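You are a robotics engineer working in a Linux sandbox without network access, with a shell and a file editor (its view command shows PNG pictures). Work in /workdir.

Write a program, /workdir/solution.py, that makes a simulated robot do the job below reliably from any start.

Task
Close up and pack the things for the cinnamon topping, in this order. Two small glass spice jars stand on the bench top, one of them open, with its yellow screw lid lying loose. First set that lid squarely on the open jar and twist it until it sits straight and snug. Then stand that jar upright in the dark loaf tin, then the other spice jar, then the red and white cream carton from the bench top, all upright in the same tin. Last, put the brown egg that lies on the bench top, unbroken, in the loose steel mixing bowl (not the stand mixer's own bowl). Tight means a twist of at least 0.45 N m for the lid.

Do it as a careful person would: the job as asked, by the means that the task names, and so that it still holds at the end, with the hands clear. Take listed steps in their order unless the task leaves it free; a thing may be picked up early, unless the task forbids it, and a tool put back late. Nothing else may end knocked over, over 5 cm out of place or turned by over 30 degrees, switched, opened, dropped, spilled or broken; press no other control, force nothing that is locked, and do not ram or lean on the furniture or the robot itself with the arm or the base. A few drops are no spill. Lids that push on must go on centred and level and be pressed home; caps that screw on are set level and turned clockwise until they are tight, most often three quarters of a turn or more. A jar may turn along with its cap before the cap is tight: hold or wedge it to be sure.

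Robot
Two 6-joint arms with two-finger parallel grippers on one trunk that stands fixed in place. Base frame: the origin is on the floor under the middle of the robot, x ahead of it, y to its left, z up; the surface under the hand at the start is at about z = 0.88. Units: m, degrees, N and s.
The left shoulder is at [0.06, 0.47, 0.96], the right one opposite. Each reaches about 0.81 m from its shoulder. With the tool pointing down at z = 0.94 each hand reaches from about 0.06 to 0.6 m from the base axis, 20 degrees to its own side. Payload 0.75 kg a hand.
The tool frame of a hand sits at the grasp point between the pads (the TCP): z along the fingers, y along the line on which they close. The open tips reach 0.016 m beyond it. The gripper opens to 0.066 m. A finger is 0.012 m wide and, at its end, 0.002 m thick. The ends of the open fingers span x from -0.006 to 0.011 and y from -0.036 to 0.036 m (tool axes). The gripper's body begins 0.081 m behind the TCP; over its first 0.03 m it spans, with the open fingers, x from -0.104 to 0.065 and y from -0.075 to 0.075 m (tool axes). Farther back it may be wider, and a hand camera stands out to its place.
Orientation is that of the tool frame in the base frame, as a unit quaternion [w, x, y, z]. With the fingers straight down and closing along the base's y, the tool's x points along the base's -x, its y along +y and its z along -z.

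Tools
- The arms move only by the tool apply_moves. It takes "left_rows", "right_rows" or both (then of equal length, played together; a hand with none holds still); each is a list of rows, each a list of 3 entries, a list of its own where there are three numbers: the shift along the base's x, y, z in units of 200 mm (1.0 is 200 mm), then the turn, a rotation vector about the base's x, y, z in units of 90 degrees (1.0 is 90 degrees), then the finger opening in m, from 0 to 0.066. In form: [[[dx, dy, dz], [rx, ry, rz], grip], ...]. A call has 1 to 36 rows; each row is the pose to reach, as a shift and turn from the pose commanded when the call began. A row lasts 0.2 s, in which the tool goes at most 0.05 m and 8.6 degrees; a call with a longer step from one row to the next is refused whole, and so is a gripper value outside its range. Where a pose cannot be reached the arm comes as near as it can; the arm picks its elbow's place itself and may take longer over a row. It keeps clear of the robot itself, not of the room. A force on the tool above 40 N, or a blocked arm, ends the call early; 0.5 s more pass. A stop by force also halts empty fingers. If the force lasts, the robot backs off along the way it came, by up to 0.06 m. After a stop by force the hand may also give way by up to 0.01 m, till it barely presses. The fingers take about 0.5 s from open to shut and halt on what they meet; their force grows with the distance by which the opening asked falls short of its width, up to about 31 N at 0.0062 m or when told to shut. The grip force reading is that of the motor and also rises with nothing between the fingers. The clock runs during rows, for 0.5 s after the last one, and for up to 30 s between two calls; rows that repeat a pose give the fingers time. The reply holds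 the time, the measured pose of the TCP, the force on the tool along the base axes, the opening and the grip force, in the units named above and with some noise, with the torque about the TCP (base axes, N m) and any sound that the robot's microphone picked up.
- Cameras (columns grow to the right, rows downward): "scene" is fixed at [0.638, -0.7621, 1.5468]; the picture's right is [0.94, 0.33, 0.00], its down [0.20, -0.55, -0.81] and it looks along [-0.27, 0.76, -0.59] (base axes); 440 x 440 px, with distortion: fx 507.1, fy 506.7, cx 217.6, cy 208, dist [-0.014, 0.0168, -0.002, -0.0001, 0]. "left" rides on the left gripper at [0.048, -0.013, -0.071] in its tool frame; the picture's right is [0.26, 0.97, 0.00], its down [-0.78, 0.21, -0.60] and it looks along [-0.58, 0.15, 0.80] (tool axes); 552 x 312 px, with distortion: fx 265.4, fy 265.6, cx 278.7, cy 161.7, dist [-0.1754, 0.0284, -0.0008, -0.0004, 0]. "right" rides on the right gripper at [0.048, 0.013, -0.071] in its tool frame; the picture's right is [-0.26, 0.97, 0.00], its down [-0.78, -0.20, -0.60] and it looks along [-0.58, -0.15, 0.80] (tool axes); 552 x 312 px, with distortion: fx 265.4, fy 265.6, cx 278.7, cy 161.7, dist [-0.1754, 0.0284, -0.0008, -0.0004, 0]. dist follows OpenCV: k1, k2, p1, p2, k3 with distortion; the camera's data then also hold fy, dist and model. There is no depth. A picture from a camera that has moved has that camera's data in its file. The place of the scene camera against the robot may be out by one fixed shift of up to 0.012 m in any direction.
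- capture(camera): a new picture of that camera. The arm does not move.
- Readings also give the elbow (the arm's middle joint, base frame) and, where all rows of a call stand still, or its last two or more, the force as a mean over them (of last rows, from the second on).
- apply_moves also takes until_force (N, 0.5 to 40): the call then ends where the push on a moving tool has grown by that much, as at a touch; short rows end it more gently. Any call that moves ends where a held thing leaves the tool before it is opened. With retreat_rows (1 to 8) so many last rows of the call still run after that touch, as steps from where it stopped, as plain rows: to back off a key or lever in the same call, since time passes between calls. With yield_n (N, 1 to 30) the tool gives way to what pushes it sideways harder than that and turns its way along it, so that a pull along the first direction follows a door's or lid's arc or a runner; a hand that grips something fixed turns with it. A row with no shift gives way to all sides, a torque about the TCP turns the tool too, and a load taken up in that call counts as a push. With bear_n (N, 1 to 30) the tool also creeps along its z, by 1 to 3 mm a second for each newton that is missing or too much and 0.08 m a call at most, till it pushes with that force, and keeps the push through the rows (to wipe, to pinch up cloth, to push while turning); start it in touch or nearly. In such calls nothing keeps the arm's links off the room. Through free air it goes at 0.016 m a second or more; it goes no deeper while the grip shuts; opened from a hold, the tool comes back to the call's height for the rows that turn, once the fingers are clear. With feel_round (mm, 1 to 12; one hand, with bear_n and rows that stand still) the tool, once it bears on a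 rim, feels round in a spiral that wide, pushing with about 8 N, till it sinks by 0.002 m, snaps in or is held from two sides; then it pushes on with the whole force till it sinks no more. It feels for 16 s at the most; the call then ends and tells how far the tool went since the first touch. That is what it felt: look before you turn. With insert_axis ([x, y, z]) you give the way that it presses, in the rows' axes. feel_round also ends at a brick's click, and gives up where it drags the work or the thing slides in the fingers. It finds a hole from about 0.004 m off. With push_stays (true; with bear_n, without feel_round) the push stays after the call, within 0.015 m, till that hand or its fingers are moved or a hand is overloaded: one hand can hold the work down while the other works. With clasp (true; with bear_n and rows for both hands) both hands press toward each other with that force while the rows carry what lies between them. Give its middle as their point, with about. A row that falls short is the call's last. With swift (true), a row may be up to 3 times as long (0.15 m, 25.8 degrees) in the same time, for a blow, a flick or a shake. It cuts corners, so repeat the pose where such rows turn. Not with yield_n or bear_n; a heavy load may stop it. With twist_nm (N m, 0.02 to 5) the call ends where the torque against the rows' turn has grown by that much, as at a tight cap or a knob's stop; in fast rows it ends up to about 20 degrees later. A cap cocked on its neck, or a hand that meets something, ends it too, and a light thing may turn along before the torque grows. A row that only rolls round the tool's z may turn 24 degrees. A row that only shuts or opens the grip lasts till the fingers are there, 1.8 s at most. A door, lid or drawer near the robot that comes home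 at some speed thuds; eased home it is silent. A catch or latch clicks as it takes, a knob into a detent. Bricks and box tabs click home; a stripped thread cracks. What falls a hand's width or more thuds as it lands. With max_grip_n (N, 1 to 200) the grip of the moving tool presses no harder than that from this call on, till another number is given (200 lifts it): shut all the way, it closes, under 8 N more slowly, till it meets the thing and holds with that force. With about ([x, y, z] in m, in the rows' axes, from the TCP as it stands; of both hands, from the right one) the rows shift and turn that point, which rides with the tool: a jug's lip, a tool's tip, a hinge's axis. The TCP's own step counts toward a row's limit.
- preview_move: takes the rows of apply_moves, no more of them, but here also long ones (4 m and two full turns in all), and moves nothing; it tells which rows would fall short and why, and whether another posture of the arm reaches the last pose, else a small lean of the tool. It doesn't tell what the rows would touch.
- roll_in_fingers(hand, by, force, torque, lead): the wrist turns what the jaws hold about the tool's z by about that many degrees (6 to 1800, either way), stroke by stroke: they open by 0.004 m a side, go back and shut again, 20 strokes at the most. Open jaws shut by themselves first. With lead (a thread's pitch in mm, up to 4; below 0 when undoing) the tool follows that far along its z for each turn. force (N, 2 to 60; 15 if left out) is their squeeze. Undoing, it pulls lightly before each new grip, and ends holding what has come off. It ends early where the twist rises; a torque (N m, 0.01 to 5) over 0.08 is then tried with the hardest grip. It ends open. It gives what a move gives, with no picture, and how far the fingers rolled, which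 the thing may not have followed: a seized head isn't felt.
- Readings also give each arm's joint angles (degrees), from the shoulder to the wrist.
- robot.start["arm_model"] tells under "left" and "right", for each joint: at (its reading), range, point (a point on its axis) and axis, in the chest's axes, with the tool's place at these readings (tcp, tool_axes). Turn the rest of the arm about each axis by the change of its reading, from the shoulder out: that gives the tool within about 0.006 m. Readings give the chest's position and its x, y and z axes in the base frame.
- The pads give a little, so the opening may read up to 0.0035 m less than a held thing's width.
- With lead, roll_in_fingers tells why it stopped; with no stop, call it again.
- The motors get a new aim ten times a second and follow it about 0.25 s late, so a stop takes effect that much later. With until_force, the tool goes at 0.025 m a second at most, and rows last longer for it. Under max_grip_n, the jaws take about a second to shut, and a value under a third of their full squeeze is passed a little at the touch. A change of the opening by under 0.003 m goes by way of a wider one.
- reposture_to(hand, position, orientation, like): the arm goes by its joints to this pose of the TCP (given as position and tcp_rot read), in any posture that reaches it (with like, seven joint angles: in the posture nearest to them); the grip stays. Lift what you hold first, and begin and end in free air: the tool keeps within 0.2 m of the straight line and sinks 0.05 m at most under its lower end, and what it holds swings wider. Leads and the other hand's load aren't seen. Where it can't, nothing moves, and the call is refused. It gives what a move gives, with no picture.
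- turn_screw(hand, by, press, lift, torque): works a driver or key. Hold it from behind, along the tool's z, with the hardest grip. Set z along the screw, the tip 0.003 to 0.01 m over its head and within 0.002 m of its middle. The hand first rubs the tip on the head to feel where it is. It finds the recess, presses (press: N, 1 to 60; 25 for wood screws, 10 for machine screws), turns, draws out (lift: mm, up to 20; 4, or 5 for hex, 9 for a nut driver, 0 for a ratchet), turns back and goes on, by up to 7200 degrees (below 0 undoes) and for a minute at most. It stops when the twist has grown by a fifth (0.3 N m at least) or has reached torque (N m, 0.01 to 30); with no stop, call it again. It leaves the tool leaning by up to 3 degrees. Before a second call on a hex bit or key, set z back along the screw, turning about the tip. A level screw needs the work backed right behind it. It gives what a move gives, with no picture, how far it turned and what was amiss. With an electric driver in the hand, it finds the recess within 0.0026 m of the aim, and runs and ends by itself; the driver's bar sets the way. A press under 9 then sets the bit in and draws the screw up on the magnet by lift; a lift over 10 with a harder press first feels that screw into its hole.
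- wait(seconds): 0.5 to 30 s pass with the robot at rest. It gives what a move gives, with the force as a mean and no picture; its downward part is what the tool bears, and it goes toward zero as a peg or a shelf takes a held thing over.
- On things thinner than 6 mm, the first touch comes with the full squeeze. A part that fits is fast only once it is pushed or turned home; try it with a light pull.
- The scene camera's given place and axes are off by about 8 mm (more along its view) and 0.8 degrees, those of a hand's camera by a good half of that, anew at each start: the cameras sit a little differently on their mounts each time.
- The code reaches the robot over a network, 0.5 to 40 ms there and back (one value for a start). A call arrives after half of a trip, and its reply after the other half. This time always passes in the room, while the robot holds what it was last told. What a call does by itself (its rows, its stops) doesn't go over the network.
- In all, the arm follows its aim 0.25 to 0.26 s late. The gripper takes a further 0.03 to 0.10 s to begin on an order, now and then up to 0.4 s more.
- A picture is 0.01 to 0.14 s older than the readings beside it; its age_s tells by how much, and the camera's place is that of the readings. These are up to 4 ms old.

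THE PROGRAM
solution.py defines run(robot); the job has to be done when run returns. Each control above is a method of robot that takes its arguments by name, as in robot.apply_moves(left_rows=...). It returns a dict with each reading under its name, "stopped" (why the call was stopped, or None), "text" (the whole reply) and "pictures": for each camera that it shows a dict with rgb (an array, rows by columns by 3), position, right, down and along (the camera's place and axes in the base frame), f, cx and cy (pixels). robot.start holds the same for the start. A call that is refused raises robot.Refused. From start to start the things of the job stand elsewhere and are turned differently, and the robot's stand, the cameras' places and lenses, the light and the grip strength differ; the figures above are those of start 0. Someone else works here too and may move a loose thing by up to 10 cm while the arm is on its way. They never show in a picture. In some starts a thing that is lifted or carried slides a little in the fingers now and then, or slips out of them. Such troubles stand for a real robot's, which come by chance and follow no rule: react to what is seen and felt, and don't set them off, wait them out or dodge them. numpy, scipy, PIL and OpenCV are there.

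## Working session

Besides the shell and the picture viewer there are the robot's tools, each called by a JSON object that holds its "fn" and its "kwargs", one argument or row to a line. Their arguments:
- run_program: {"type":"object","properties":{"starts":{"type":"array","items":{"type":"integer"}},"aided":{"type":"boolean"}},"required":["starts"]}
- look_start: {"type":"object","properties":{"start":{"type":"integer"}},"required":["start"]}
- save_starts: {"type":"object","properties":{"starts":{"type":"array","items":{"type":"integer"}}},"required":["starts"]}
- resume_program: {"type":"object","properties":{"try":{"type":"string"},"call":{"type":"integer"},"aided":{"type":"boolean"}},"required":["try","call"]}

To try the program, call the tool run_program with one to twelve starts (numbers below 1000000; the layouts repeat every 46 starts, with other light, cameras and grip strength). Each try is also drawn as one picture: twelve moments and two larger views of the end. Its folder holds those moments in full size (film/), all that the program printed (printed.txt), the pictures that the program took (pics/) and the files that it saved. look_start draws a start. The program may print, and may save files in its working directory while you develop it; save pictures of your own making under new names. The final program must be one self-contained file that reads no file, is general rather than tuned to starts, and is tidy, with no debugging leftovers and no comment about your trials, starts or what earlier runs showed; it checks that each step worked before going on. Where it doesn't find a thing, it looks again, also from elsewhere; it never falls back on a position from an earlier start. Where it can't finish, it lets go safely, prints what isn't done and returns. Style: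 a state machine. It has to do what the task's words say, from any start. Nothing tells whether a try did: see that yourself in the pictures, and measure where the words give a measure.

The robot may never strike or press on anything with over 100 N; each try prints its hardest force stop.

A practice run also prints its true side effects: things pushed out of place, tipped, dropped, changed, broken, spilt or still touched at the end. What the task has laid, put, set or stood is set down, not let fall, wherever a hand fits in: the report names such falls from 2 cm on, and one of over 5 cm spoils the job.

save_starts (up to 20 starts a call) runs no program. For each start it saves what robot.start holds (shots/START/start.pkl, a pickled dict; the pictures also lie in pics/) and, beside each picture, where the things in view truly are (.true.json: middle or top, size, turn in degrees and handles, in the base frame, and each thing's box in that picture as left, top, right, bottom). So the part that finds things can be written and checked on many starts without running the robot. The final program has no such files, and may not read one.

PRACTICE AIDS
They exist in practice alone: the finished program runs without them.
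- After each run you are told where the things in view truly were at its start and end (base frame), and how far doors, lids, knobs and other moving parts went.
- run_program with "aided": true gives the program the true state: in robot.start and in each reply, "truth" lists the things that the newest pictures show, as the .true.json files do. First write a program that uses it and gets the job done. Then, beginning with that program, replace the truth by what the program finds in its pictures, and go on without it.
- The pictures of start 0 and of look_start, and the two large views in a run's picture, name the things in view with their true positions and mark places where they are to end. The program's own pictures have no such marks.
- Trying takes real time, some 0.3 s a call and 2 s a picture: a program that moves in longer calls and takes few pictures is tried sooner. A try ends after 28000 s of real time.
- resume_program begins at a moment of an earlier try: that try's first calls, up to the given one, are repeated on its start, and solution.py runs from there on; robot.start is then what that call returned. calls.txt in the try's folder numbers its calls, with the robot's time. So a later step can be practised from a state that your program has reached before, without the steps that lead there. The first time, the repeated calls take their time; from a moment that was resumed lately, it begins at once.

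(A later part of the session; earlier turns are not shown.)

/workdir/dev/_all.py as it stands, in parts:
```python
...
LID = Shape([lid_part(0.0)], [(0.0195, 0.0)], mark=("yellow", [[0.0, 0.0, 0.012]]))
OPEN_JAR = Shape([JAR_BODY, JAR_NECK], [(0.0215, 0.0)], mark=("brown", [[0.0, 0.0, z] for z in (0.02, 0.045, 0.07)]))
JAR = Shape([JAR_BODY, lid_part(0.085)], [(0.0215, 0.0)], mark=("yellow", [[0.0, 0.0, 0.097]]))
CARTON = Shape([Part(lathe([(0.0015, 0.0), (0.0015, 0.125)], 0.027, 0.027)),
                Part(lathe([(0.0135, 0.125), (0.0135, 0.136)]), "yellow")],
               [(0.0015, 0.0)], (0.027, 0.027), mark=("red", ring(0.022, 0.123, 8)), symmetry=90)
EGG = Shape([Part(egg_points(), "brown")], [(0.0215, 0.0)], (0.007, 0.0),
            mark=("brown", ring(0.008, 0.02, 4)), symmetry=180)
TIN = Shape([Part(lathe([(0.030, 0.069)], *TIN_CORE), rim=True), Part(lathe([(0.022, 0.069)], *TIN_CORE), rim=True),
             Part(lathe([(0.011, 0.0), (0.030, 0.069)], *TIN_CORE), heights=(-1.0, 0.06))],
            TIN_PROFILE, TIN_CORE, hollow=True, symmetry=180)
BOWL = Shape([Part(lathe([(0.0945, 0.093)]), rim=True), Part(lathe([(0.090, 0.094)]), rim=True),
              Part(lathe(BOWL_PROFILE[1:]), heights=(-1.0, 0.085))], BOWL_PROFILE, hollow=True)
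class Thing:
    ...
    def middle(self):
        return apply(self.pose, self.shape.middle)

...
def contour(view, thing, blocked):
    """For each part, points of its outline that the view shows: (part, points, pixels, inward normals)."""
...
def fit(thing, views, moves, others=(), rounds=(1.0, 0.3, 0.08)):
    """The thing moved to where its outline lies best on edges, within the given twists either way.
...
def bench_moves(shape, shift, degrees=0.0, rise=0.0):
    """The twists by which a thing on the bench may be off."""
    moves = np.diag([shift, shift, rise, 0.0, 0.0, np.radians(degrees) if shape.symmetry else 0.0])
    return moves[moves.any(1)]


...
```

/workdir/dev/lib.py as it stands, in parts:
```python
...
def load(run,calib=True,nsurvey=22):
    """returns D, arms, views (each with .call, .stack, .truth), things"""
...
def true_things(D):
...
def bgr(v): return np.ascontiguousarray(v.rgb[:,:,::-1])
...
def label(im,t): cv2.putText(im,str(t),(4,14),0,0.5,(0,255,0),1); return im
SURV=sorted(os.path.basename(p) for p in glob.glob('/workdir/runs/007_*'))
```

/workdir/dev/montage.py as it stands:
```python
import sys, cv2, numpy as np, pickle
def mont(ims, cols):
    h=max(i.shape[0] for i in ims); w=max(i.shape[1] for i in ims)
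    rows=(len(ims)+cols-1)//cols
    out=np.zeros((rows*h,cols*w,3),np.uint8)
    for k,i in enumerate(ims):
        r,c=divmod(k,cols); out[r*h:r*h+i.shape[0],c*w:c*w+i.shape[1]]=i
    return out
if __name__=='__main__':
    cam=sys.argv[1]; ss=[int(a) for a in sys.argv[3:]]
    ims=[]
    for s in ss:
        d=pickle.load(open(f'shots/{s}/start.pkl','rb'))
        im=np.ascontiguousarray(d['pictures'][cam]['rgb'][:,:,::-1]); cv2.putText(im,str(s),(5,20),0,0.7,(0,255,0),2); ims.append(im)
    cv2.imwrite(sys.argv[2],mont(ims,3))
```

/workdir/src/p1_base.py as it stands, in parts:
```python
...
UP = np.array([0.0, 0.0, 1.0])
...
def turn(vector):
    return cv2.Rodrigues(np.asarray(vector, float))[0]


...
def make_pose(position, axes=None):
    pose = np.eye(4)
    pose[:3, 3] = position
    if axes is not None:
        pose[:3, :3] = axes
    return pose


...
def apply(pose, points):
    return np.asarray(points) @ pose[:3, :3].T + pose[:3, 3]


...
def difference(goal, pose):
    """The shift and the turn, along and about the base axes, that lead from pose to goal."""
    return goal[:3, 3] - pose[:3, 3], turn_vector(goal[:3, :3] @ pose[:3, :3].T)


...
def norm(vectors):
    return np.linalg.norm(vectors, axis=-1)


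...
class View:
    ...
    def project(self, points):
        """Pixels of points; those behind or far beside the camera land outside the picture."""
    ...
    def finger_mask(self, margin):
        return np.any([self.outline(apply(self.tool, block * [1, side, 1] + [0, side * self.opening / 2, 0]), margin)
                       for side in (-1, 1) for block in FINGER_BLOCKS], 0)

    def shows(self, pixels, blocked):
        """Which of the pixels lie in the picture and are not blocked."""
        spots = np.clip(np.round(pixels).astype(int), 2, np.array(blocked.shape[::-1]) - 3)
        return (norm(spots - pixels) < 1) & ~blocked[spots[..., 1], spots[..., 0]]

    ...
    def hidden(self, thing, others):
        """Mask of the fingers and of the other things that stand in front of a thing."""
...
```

```bash
cd /workdir/dev; cat bx.sh lib.py show.py t9.py rec.py exp/common.py exp/lid1.py; ls ../runs; ls ../runs/007_start0; ls ../shots/0 ../shots/0/pics
```

```text
#!/bin/bash
# build an experiment: bx.sh name
cd /workdir; cat src/p[1-6]*.py dev/exp/common.py dev/exp/$1.py dev/rec.py > solution.py; python3 -c "import solution"
import glob,pickle,sys,os,time
_src=''.join(open(f).read() for f in sorted(glob.glob('/workdir/src/p[0-9]*.py')))
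open('/workdir/dev/_all.py','w').write(_src)
from _all import *
from montage import mont
np.set_printoptions(precision=2,suppress=True,linewidth=200)
def load_old(run):
    D=pickle.load(open(f'/workdir/runs/{run}/log.pkl','rb')); arms={h:Arm(h,D['start']) for h in HANDS}
    V=[View(e['pic'],arms[e['cam']],np.radians(e['read'][e['cam']+'_joint angles'])[Arm.JOINTS],e['read'][e['cam']+'_width']) for e in D['log']]
    return D,arms,V
def load(run,calib=True,nsurvey=22):
    """returns D, arms, views (each with .call, .stack, .truth), things"""
    D=pickle.load(open(f'/workdir/runs/{run}/log.pkl','rb')); arms={h:Arm(h,D['start']) for h in HANDS}
    rd=dict(D['start']); V=[]; D['scene']=[]
    for k,(n,kw,r,st) in enumerate(D['calls']):
        if n=='capture':
            h=kw['camera']; p=dict(r['pictures'][h]); p['rgb']=cv2.imdecode(p['rgb'],1)
            if h=='scene': D['scene'].append(p); continue
            v=View(p,arms[h],np.radians(rd[h+'_joint angles'])[Arm.JOINTS],rd[h+'_width']); v.call=k+1; v.stack=st; v.truth=r.get('truth'); V.append(v)
        elif 'time' in r: rd.update(r)
    if calib:
        f=f'/workdir/dev/cache/{run}.pkl'; os.makedirs('/workdir/dev/cache',exist_ok=True)
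        if calib=='new' or not os.path.exists(f):
            calibrate(list(arms.values()),V[:nsurvey]); pickle.dump({h:a.errors for h,a in arms.items()},open(f,'wb'))
        for h,e in pickle.load(open(f,'rb')).items(): arms[h].errors=e
        for v in V: v.update()
    return D,arms,V
def true_things(D):
    T={}
    for tr in [D['start'].get('truth')]+[c[2].get('truth') for c in D['calls'][:47]]:
        for t in tr or []:
            c=np.array(t.get('centre',t.get('top'))); n=t['name']
            if n=='lid': n='lid' if c[2]<.9 else 'jarlid' if c[2]<1 else 'cap'
            n={'single cream carton':'carton','loaf tin':'tin','tin':'x','steel mixing bowl':'bowl'}.get(n,n)
            T.setdefault(n+(f'{c[1]:.3f}' if n=='spice jar' else ''),(c,t.get('yaw'),t))
    for k in [k for k in T if k.startswith('spice')]:
        v=T.pop(k); T['jar2' if norm(v[0][:2]-T['jarlid'][0][:2])<.01 else 'jar1']=v
    return T
def bgr(v): return np.ascontiguousarray(v.rgb[:,:,::-1])
def draw(im,v,P,col=(0,255,0),s=1):
    for u in v.project(P):
        if abs(u).max()<2000: cv2.circle(im,tuple(np.round(((u+.5)*s-.5)*8).astype(int)),4 if s==1 else 8,col,-1,cv2.LINE_AA,3)
def label(im,t): cv2.putText(im,str(t),(4,14),0,0.5,(0,255,0),1); return im
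SURV=sorted(os.path.basename(p) for p in glob.glob('/workdir/runs/007_*'))
import sys,pickle,cv2,numpy as np
from montage import mont
run=sys.argv[1]; D=pickle.load(open(f'/workdir/runs/{run}/log.pkl','rb')); cols=int(sys.argv[2]); ims=[]
P={k+1:c for k,c in enumerate(D['calls']) if c[0]=='capture'}
if len(sys.argv)==3: print([(k,c[1]['camera'][0]) for k,c in P.items()]); sys.exit()
ks=[]
for a in sys.argv[3:]:
    if '-' in a: lo,hi=map(int,a.split('-')); ks+=[k for k in P if lo<=k<=hi]
    else: ks.append(int(a))
for k in ks:
    c=P[k]; im=np.ascontiguousarray(cv2.imdecode(list(c[2]['pictures'].values())[0]['rgb'],1)[:,:,::-1]); cv2.putText(im,f"{k} {c[1]['camera'][0]} {'/'.join(c[3][1:3])}",(4,14),0,.5,(0,255,0),1); ims.append(im)
m=mont(ims,cols); s=min(1,1660/m.shape[1]); cv2.imwrite('m1.png',cv2.resize(m,None,fx=s,fy=s,interpolation=cv2.INTER_AREA))
from lib import *
ims=[]
D,arms,V=load('007_start0'); V0=V
import shutil; shutil.copy('cache/007_start0.pkl','cache/016_start0.pkl')
def loadres(run,base):
    D0=pickle.load(open(f'/workdir/runs/{base}/log.pkl','rb')); _,arms,_=load(base); D=pickle.load(open(f'/workdir/runs/{run}/log.pkl','rb')); rd=dict(D['start']); V={}
    for k,(n,kw,r,st) in enumerate(D['calls']):
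        if n=='capture' and kw['camera']!='scene':
            h=kw['camera']; p=dict(r['pictures'][h]); p['rgb']=cv2.imdecode(p['rgb'],1); V[k+1]=View(p,arms[h],np.radians(rd[h+'_joint angles'])[Arm.JOINTS],rd[h+'_width']); V[k+1].truth=r.get('truth')
        elif 'time' in r: rd.update(r)
    return V
W=loadres('016_start0','007_start0')
if __name__=='__main__':
  for v in (V0[6],V0[15],W[13],W[21],W[53],W[35]):
    im=(255*(bgr(v)/255)**.5).astype(np.uint8); m=v.finger_mask(0).astype(np.uint8); im[cv2.dilate(m,np.ones((2,2)))>m]=(255,0,0); ims.append(im)
  cv2.imwrite('m1.png',mont(ims,3))


# ======== development recorder (not part of the final program) ========
import pickle as _pickle, builtins as _b, traceback as _tb, sys as _sys
class _Rec:
    def __init__(s,robot):
        s._r=robot; s.start=robot.start; s.Refused=robot.Refused; s.calls=[]; s.truth=robot.start.get('truth'); s.t=0; s.notes=[]
    def __getattr__(s,n):
        f=getattr(s._r,n)
        def g(**kw):
            r=f(**kw); s.truth=r.get('truth',s.truth); s.t=r.get('time',s.t)
            fr=_sys._getframe(1); st=[]
            while fr and len(st)<7: st.append(fr.f_code.co_name); fr=fr.f_back
            c=dict(r); c['pictures']={k:{**p,'rgb':cv2.imencode('.png',np.asarray(p['rgb']))[1]} for k,p in r.get('pictures',{}).items()}
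            s.calls.append((n,kw,c,st)); return r
        return g
_run=run; _F=None; REC=None
def log(*a):
    _b.print(f'[{len(REC.calls)} {REC.t:.0f}s]',*a,file=_F,flush=True)
def run(robot):
    global _F,REC
    np.set_printoptions(precision=4,suppress=True,linewidth=200)
    REC=_Rec(robot); _F=open('out.txt','w')
    try: _run(REC)
    except Exception:
        log(_tb.format_exc()); raise
    finally:
        _F.close(); _pickle.dump(dict(start=dict(robot.start),calls=REC.calls,notes=REC.notes),open('log.pkl','wb'))

SURVEY = {
    "left": [(0.20, 0.51, 1.18, 5, 30, 75), (0.26, 0.37, 1.17, -20, 30, 85), (0.27, 0.29, 1.16, -70, -5, 0),
             (0.21, 0.30, 1.14, -55, 35, -50), (0.34, 0.31, 1.29, -70, 40, -80), (0.45, 0.14, 1.21, -50, 35, -45),
             (0.27, 0.18, 1.20, -30, 35, 0), (0.20, 0.07, 1.24, -50, 40, 0), (0.21, 0.07, 1.17, -50, 20, 0),
             (0.18, 0.02, 1.10, -15, 20, -45), (0.24, 0.08, 1.18, 10, 20, 0)],
    "right": [(0.18, -0.24, 1.25, 25, 35, 80), (0.50, -0.24, 1.16, -20, 30, 35), (0.47, -0.25, 1.17, 50, 25, 85),
              (0.47, -0.20, 1.25, 5, 40, 0), (0.43, -0.12, 1.19, 10, 35, 0), (0.42, -0.14, 1.11, -25, 5, 0),
              (0.22, -0.05, 1.16, 10, 25, 15), (0.30, -0.18, 1.14, -15, -15, -30), (0.29, -0.19, 1.13, 10, 25, -65),
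              (0.42, -0.19, 1.18, 60, 10, -40), (0.30, -0.19, 1.24, 35, 15, 0)],
}
def survey(robot):
    readings = dict(robot.start)
    hands = {n: Hand(robot, n, readings) for n in HANDS}
    park = {n: make_pose([0.2, s * 0.52, 1.17], tool_axes(0, 15)) for n, s in zip(HANDS, (1, -1))}
    views = []
    hands["right"].move(park["right"])
    for n in HANDS:
        h = hands[n]
        for row in SURVEY[n]:
            T = make_pose(row[:3], tool_axes(*row[3:]))
            q = h.arm.inverse(T, np.radians([30, 0, 80, 0, 80, 0])); q0 = h.angles()
            k = int(np.ceil(np.abs((q - q0) * [1.5, 1.5, 1.5, 1, 1, 1]).max() / np.radians(7)))
            if h.follow(np.linspace(q0, q, k + 1)): log('stopped', readings['stopped'])
            d = difference(T, h.pose()); log(n, d[0] * 1000, np.degrees(d[1]))
            views.append(h.look())
        if n == "left": h.move(park[n])
    log('calib', calibrate([h.arm for h in hands.values()], views))
    return hands, views
def resume(robot, run):
    import pickle
    D=pickle.load(open(f'/workdir/runs/{run}/log.pkl','rb')); rd=dict(D['start']); rd.update({k:v for k,v in robot.start.items() if k!='pictures'})
    if 'time' not in robot.start or 'left_position' not in robot.start: rd.update(robot.wait(seconds=0.5))
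    robot.start={**robot.start,'arm_model':D['start']['arm_model']}; s=robot.start; robot.start=D['start']
    hands={n:Hand(robot,n,rd) for n in HANDS}; robot.start=s
    for n,e in pickle.load(open(f'/workdir/dev/cache/{run}.pkl','rb')).items(): hands[n].arm.errors=e
    return hands
def swing(h,T,near=None):
    q0=h.angles(); q=h.arm.inverse(T, np.radians([30, 0, 80, 0, 80, 0]) if near is None else near)
    k = int(np.ceil(np.abs((q - q0) * [1.5, 1.5, 1.5, 1, 1, 1]).max() / np.radians(7)))
    if h.follow(np.linspace(q0, q, k + 1)): log('stopped', h.readings['stopped'])
def st(h,T=None,tag=''):
    r=h.readings; n=h.name; P=h.pose()
    d=difference(T,P) if T is not None else None
    log(tag,n,P[:3,3],'' if d is None else f'err {(-d[0]*1000).round(1)} {np.degrees(-d[1]).round(1)}','F',r[n+'_wrist_force'],'T',r[n+'_wrist_torque'],'w',r[n+'_width'],r[n+'_grasp_force'],r.get('stopped'))
def tr(*names):
    for t in REC.truth or []:
        if t['name'] in names and 'centre' in t: log('   truth',t['name'],t['centre'],t['yaw'],t['tilt'])
def go(h,T,tag='',n=4,tol=.001):
    h.move(T); st(h,T,tag)
    for i in range(n):
        d=difference(T,h.pose())
        if norm(d[0])<tol and norm(d[1])<10*tol: break
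        h.move(T); st(h,T,'   settle')
def short(t): return ' | '.join(l for l in t.split('\n') if not l.startswith(('left_','right_','chest','time')))
def near(name,p):
    c=[t for t in REC.truth if t['name']==name and 'centre' in t]
    return min(c,key=lambda t:norm(np.array(t['centre'][:2])-p[:2]))
def run(robot):
    H=resume(robot,'007_start0'); L,R=H['left'],H['right']; off=np.array([-.0048,-.0015,.0005]); e5=np.eye(6)[5]
    jar=np.array([.4,-.166,0])+off; lid=np.array([.31,-.12,0])+off; spot=np.array([.295,-.01,0])+off
    def rep(tag):
        R.look(); l=near('lid',spot); j=near('spice jar',spot); r=R.readings
        log(tag,'q5',np.degrees(R.read_angles()[5]).round(1),'p',R.pose()[:3,3],'F',r['right_wrist_force'][2],'Tz',r['right_wrist_torque'][2],r['left_wrist_torque'][2],'w',R.width(),'lid',l['centre'],l['yaw'],l['tilt'],'jar',j['centre'],j['yaw'],j['tilt'],(r['stopped'] or '')[:60])
    A=tool_axes(40,0)
    swing(R,make_pose(jar+1.1*UP,A)); R.settle(make_pose(jar+1.02*UP,A),.002,2); R.settle(make_pose(jar+.94*UP,A),.002,2); R.set_grip(0)
    R.move(make_pose(jar+.973*UP,A),make_pose(jar+[-.09,0,.973],A),make_pose(spot+.973*UP,A),make_pose(spot+.95*UP,A)); rep('carried'); assert R.width()>.04
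    R.move(make_pose(spot+.938*UP,A),free=False); R.relax(); R.set_grip(OPEN); R.move(make_pose(spot+1.03*UP,A)); rep('put'); spot=np.r_[near('spice jar',spot)['centre'][:2],0]+off
    B=tool_axes(-30,90); hold=make_pose(spot+.92*UP,B); back=shifted(hold,-.06*B[:,2]); A=tool_axes(140,0)
    R.move(make_pose(lid+1.03*UP,A)); R.settle(make_pose(lid+.93*UP,A),.002,2); R.settle(make_pose(lid+.902*UP,A),.0015,3); R.set_grip(0); rep('lid gripped')
    P1=make_pose([.25,.2,1.15],tool_axes(-10,50)); L.move(P1,shifted(back,.15*UP),back); L.settle(hold,.0015,3); L.set_grip(0); L.relax()
    R.move(make_pose(lid+1.02*UP,A)); A=tool_axes(205,0); R.move(make_pose(spot+1.02*UP,A)); rep('lifted'); assert R.width()>.03
    spot=np.r_[near('spice jar',spot)['centre'][:2],0]+off
    R.settle(make_pose(spot+1.012*UP,A),.0015,3); rep('over'); L.look()
    R.move(make_pose(spot+.983*UP,A),step=.004,free=False); rep('down'); L.look(); assert R.width()>.03
    for stroke in range(3):
        while R.read_angles()[5]<np.radians(125):
            s=R.play([R.aim+e5*np.radians(3*k) for k in range(1,16)],twist_nm=0.4); rep('turn')
            if s or R.readings['right_wrist_torque'][2]>.4: s=1; break
        if s: break
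        R.relax(); R.set_grip(0.056); rep('open'); R.play([R.aim-e5*np.radians(k*8) for k in range(1,25)]); R.set_grip(0); rep('regrip')
    L.look()
    for k in range(10):
        s=R.play([R.aim+e5*np.radians(2.5)]*3); rep('more')
    L.look()
003_start0
004_start0
004_start3
004_start7
005_start0
006_start3
007_start0
007_start1
007_start10
007_start12
007_start17
007_start2
007_start27
007_start6
008_start0
009_start0
010_start0
011_start0
012_start0
012_start3
012_start7
013_start0
014_start0
015_start0
016_start0
calls.txt
film
film.png
log.pkl
out.txt
pics
printed.txt
solution.py
../shots/0:
pics
start.pkl

../shots/0/pics:
000_left.json
000_left.png
000_left.true.json
000_right.json
000_right.png
000_right.true.json
000_scene.json
000_scene.png
000_scene.true.json
```

```bash
cd /workdir/dev; python3 - <<'E'
from lib import *
D,arms,V=load('007_start2')
T=true_things(D)
for k,v in T.items(): print(k,v[2])
cv2.imwrite('m1.png',cv2.resize(mont([label(bgr(v),i) for i,v in enumerate(V)],4),None,fx=.85,fy=.85,interpolation=cv2.INTER_AREA))
E
```

```text
x {'name': 'tin', 'top': [0.417, 0.143, 0.884], 'size': [0.206, 0.086], 'yaw': -95.0}
carton {'name': 'single cream carton', 'centre': [0.402, 0.339, 0.946], 'size': [0.057, 0.057, 0.133], 'yaw': -178.0, 'tilt': 0, 'foot_top_z': [0.88, 1.013]}
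egg {'name': 'egg', 'centre': [0.421, -0.27, 0.899], 'size': [0.043, 0.043, 0.057], 'yaw': 144.0, 'tilt': 107, 'foot_top_z': [0.862, 0.936]}
cap {'name': 'lid', 'centre': [0.402, 0.339, 1.011], 'size': [0.027, 0.027, 0.011], 'yaw': -178.0, 'tilt': 0, 'foot_top_z': [1.005, 1.016]}
jarlid {'name': 'lid', 'centre': [0.294, 0.373, 0.974], 'size': [0.039, 0.039, 0.018], 'yaw': -116.0, 'tilt': 0, 'foot_top_z': [0.965, 0.983]}
tin {'name': 'loaf tin', 'centre': [0.417, 0.143, 0.915], 'size': [0.25, 0.13, 0.07], 'yaw': -95.0, 'tilt': 0, 'foot_top_z': [0.88, 0.95]}
baking tray {'name': 'baking tray', 'centre': [0.384, -0.653, 0.893], 'size': [0.454, 0.328, 0.025], 'yaw': -82.0, 'tilt': 0, 'foot_top_z': [0.88, 0.905]}
stiff baking liner {'name': 'stiff baking liner', 'centre': [0.384, -0.653, 0.882], 'size': [0.419, 0.293, 0.001], 'yaw': -82.0, 'tilt': 0, 'foot_top_z': [0.881, 0.882]}
lid {'name': 'lid', 'centre': [0.31, -0.02, 0.889], 'size': [0.039, 0.039, 0.018], 'yaw': -90.0, 'tilt': 0, 'foot_top_z': [0.88, 0.898]}
raw bun {'name': 'raw bun', 'centre': [0.616, 0.18, 0.902], 'corners': [[0.651, 0.174, 0.901], [0.615, 0.215, 0.898], [0.58, 0.191, 0.898], [0.602, 0.147, 0.906]], 'top_z': 0.93}
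raw dough twist {'name': 'raw dough twist', 'centre': [0.403, -0.778, 0.894], 'corners': [[0.506, -0.752, 0.887], [0.492, -0.72, 0.888], [0.295, -0.806, 0.888], [0.298, -0.832, 0.894]], 'top_z': 0.907}
small baking tray {'name': 'small baking tray', 'centre': [0.645, 0.27, 0.893], 'size': [0.33, 0.24, 0.025], 'yaw': -92.0, 'tilt': 0, 'foot_top_z': [0.88, 0.905]}
bowl {'name': 'steel mixing bowl', 'centre': [0.623, -0.192, 0.927], 'size': [0.19, 0.187, 0.095], 'yaw': -50.0, 'tilt': 0, 'foot_top_z': [0.88, 0.975]}
top steel cabinet drawer {'name': 'top steel cabinet drawer', 'centre': [0.514, 0.045, 0.745], 'handles': [[0.267, 0.045, 0.761]], 'moves': 'slides', 'axis': [-1.0, 0.0, 0.0], 'now': 0.0, 'shut_open': [0.0, 0.475]}
jar1 {'name': 'spice jar', 'centre': [0.386, -0.049, 0.93], 'size': [0.043, 0.043, 0.1], 'yaw': -70.0, 'tilt': 0, 'foot_top_z': [0.88, 0.98]}
jar2 {'name': 'spice jar', 'centre': [0.294, 0.373, 0.93], 'size': [0.043, 0.043, 0.1], 'yaw': -116.0, 'tilt': 0, 'foot_top_z': [0.88, 0.98]}
```

View /workdir/dev/m1.png

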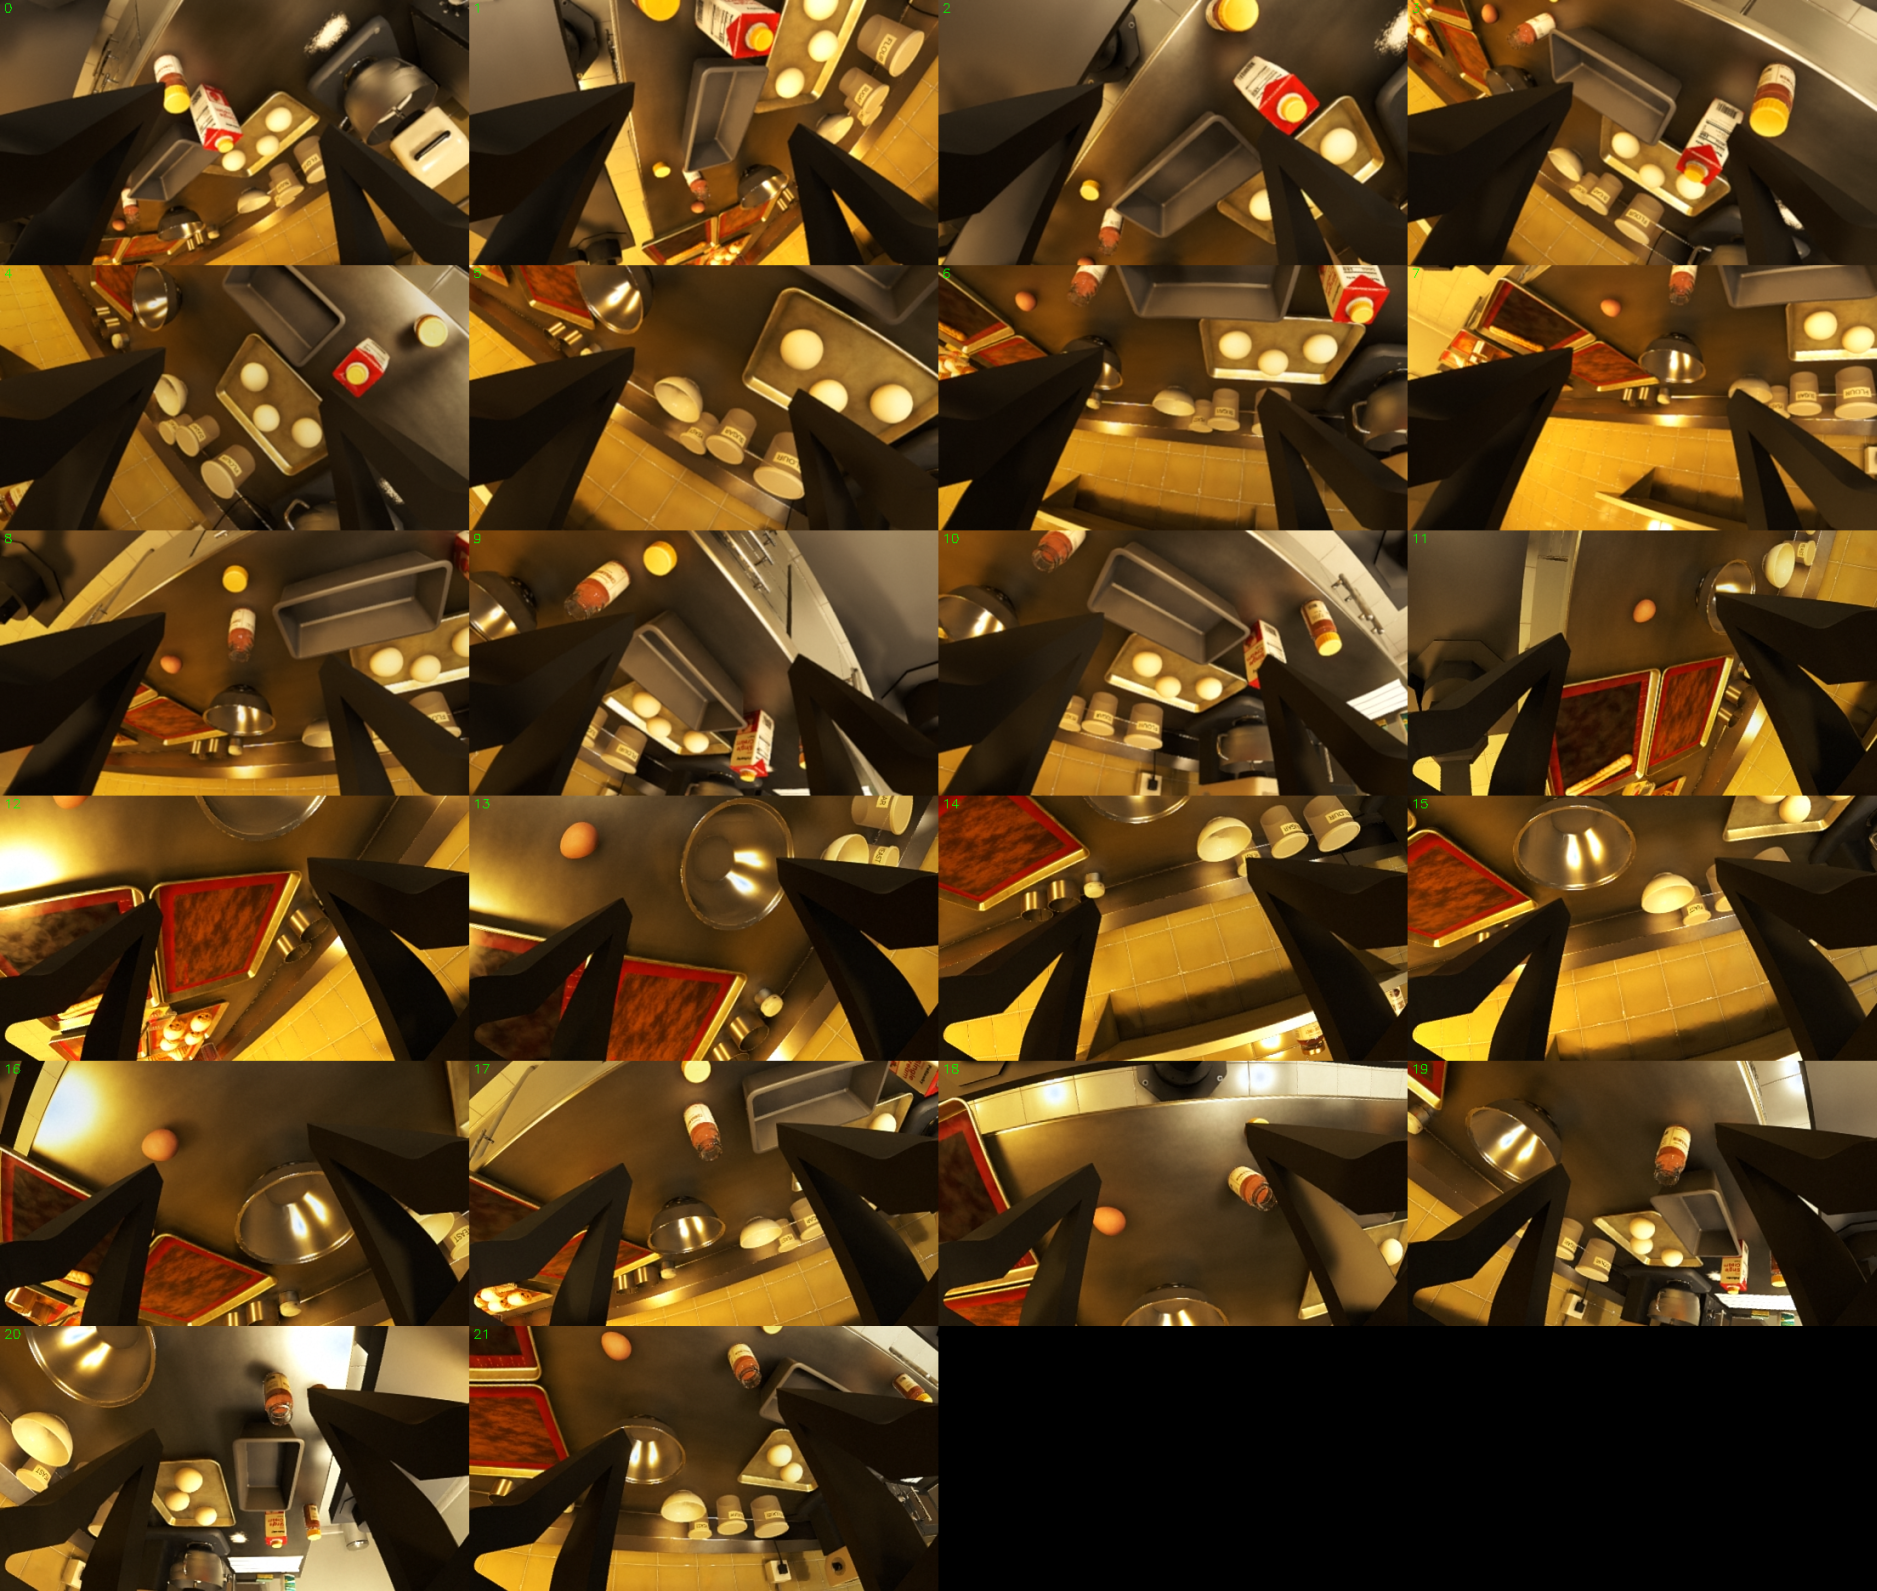

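```bash
cd /workdir/dev; cat >> lib.py <<'E'
SH=dict(lid=LID,jar1=OPEN_JAR,jar2=JAR,carton=CARTON,egg=EGG,tin=TIN,bowl=BOWL)
def truth_things(D,off=(0,0,0)):
    T=true_things(D)
    return {n:Thing(s,make_pose(np.r_[T[n][0][:2],.88]+off,turn(UP*np.radians(T[n][1] if s.symmetry else 0)))) for n,s in SH.items() if n in T}
def crop(v,th,others=(),size=200,margin=1.25,dots=True):
    px=v.project(apply(th.pose,th.shape.points)); c=(px.min(0)+px.max(0))/2; r=max((px.max(0)-px.min(0)).max()/2*margin,12); s=size/2/r
    M=np.array([[s,0,size/2-c[0]*s],[0,s,size/2-c[1]*s]]); im=cv2.warpAffine((255*(bgr(v)/255)**.7).astype(np.uint8),M,(size,size),flags=cv2.INTER_CUBIC)
    if dots:
        for part,P,p,n in contour(v,th,v.hidden(th,others)):
            for u in p@M[:,:2].T+M[:,2]: cv2.circle(im,tuple(np.round(u*8).astype(int)),7,(0,255,0),-1,cv2.LINE_AA,3)
    return im
E
cat > t10.py <<'E'
from lib import *
for run in SURV:
    D,arms,V=load(run); T=truth_things(D); out=[]; t0=time.time()
    for n,th in T.items():
        f=fit(th,V,bench_moves(th.shape,.015,10 if n!='egg' else 60,.008),[o for o in T.values() if o is not th])
        d=difference(f.pose,th.pose); out.append(f"{n} {np.round(d[0]*1000,1)} {np.degrees(d[1][2]):.0f} s{f.score:.2f}")
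    print(run[4:],f'{time.time()-t0:.1f}s',' | '.join(out))
E
python3 t10.py
```

```text
start0 0.7s lid [-5.1 -1.2  0.4] 0 s0.60 | jar1 [-5.  -2.   0.7] 0 s0.58 | jar2 [-3.7 -2.3  1.5] 0 s0.65 | carton [-0.3 -0.4  0. ] -3 s0.52 | egg [ 1.  -2.9 -6.7] 22 s0.19 | tin [-4.7 -2.4  1.4] 0 s0.57 | bowl [-7.6 -3.4  3.5] 0 s0.53
start1 0.7s lid [-2.4  1.9  2.7] 0 s0.57 | jar1 [-2.6  2.1  0.6] 0 s0.54 | jar2 [-2.3  1.2  3.4] 0 s0.63 | carton [-1.2  2.5  2.6] 0 s0.45 | egg [-4.7  1.3  6.2] -41 s0.43 | tin [-2.4  0.5  4. ] -0 s0.59 | bowl [-1.1 -0.5  1.8] 0 s0.53
start10 0.7s lid [ 8.1 -4.1  3.8] 0 s0.74 | jar1 [ 6.  -3.8 -3.6] 0 s0.52 | jar2 [10.5 -5.9  5. ] 0 s0.56 | carton [13.3 -2.6  3.9] -1 s0.51 | egg [  2.1 -10.3   0.5] 16 s0.30 | tin [ 9.4 -5.2  4.5] -0 s0.62 | bowl [ 4.5 -5.5  6.2] 0 s0.61
start12 0.8s lid [0.3 4.5 2.8] 0 s0.71 | jar1 [ 3.3  5.1 -7.6] 0 s0.51 | jar2 [-3.7  3.5  3.1] 0 s0.71 | carton [-4.3  6.7  3.7] 1 s0.47 | egg [5.6 2.2 0.2] 25 s0.35 | tin [-0.7  5.2  2.7] 1 s0.58 | bowl [1.8 9.3 4.3] 0 s0.52
start17 0.8s lid [-1.5 -1.2  0.2] 0 s0.77 | jar1 [-2.4 -0.8 -0.5] 0 s0.61 | jar2 [ 0.1 -1.5  1.2] 0 s0.75 | carton [2.5 0.3 1.7] 1 s0.51 | egg [-7.9 -6.2 -0.2] -20 s0.40 | tin [-0.5 -2.5  1.1] -1 s0.62 | bowl [-3.7 -2.9  3.4] 0 s0.57
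start2 0.7s lid [0.2 3.3 0.2] 0 s0.60 | jar1 [ 1.4  3.6 -0.8] 0 s0.56 | jar2 [-4.2  2.9  0.2] 0 s0.59 | carton [-2.1  4.9 -5.3] -2 s0.43 | egg [ 2.7 11.8  2.1] -38 s0.29 | tin [-1.2  4.2  0.3] 1 s0.61 | bowl [2.  6.4 2.4] 0 s0.56
start27 0.7s lid [-2.1  1.8 -0.3] 0 s0.84 | jar1 [-2.8  1.7  6.5] 0 s0.63 | jar2 [-2.3  1.6  0.4] 0 s0.78 | carton [-1.4  0.3 -0. ] -1 s0.50 | egg [ 0.  -0.8 -1.9] 56 s0.47 | tin [-2.5  1.8  0.4] 0 s0.59 | bowl [-3.6  2.2  1.9] 0 s0.56
start6 0.6s lid [-6.5  4.   0.8] 0 s0.51 | jar1 [-6.4  4.4 -1.7] 0 s0.52 | jar2 [-2.2  3.8  0.7] 0 s0.52 | carton [-3.2  5.7 -0.6] -0 s0.45 | egg [-7.6 10.1  2. ] 26 s0.22 | tin [-2.3  3.7  0.7] 0 s0.58 | bowl [-6.   6.6  2.3] 0 s0.53
```

```bash
cd /workdir/dev; cat > t11.py <<'E'
from lib import *
ims=[]
for run in sys.argv[1].split(','):
  D,arms,V=load('007_start'+run); T=truth_things(D)
  for n in sys.argv[2].split(','):
    th=T[n]; O=[o for o in T.values() if o is not th]
    f=fit(th,V,bench_moves(th.shape,.015,10 if n!='egg' else 90,.008),O)
    vs=sorted([v for v in V if v.shows(v.project(apply(f.pose,f.shape.points)),v.fingers).mean()>.7],key=lambda v:norm(v.position-f.middle()))
    row=[crop(v,f,O,270,dots=len(sys.argv)<4) for v in vs[:6]]; ims+=row+[np.zeros((270,270,3),np.uint8)]*(6-len(row))
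cv2.imwrite('m1.png',mont(ims,6))
E
python3 t11.py 2 jar1,jar2,carton,egg,tin,bowl
```

```text
(no output)
```

View /workdir/dev/m1.png

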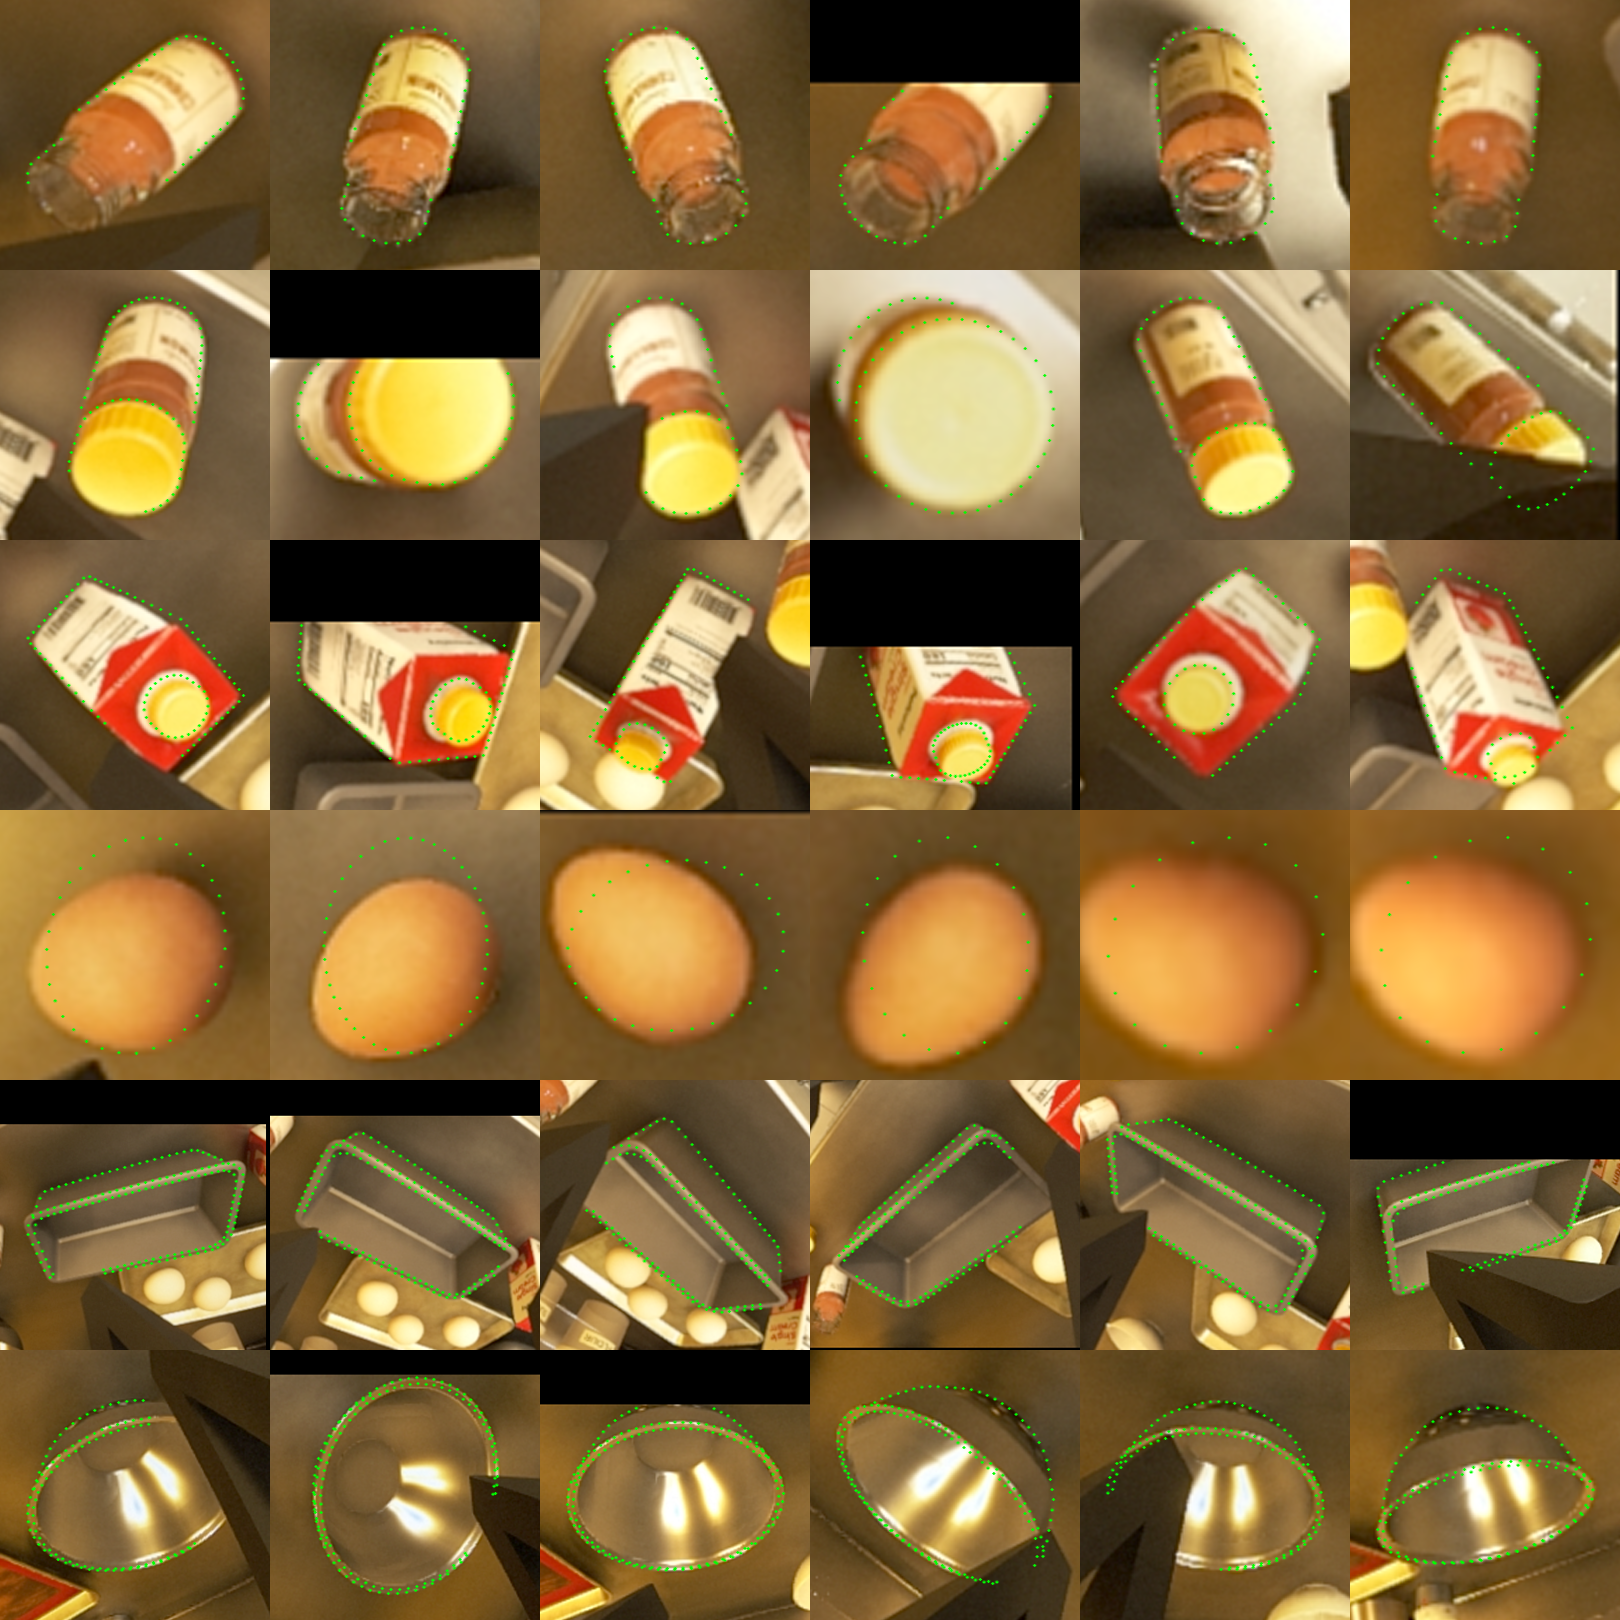

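```bash
cd /workdir/dev; cat > t12.py <<'E'
from lib import *
ims=[]
for run in SURV[:6]:
  D,arms,V=load(run)
  for vs in (V[:11],V[11:]):
    a=np.array([v.rgb for v in vs]).astype(np.float32); im=np.sort(a,0)[-4:].mean(0)[:,:,::-1]
    im=np.ascontiguousarray((255*(im/255)**.6).astype(np.uint8)); v=vs[0]; m=v.finger_mask(0).astype(np.uint8); im[cv2.dilate(m,np.ones((2,2)))>m]=(255,0,0); ims.append(label(im,f'{run} {v.arm.errors[6:9]*1000} {v.opening}'))
cv2.imwrite('m1.png',mont(ims,3))
E
python3 t12.py
```

```text
(no output)
```

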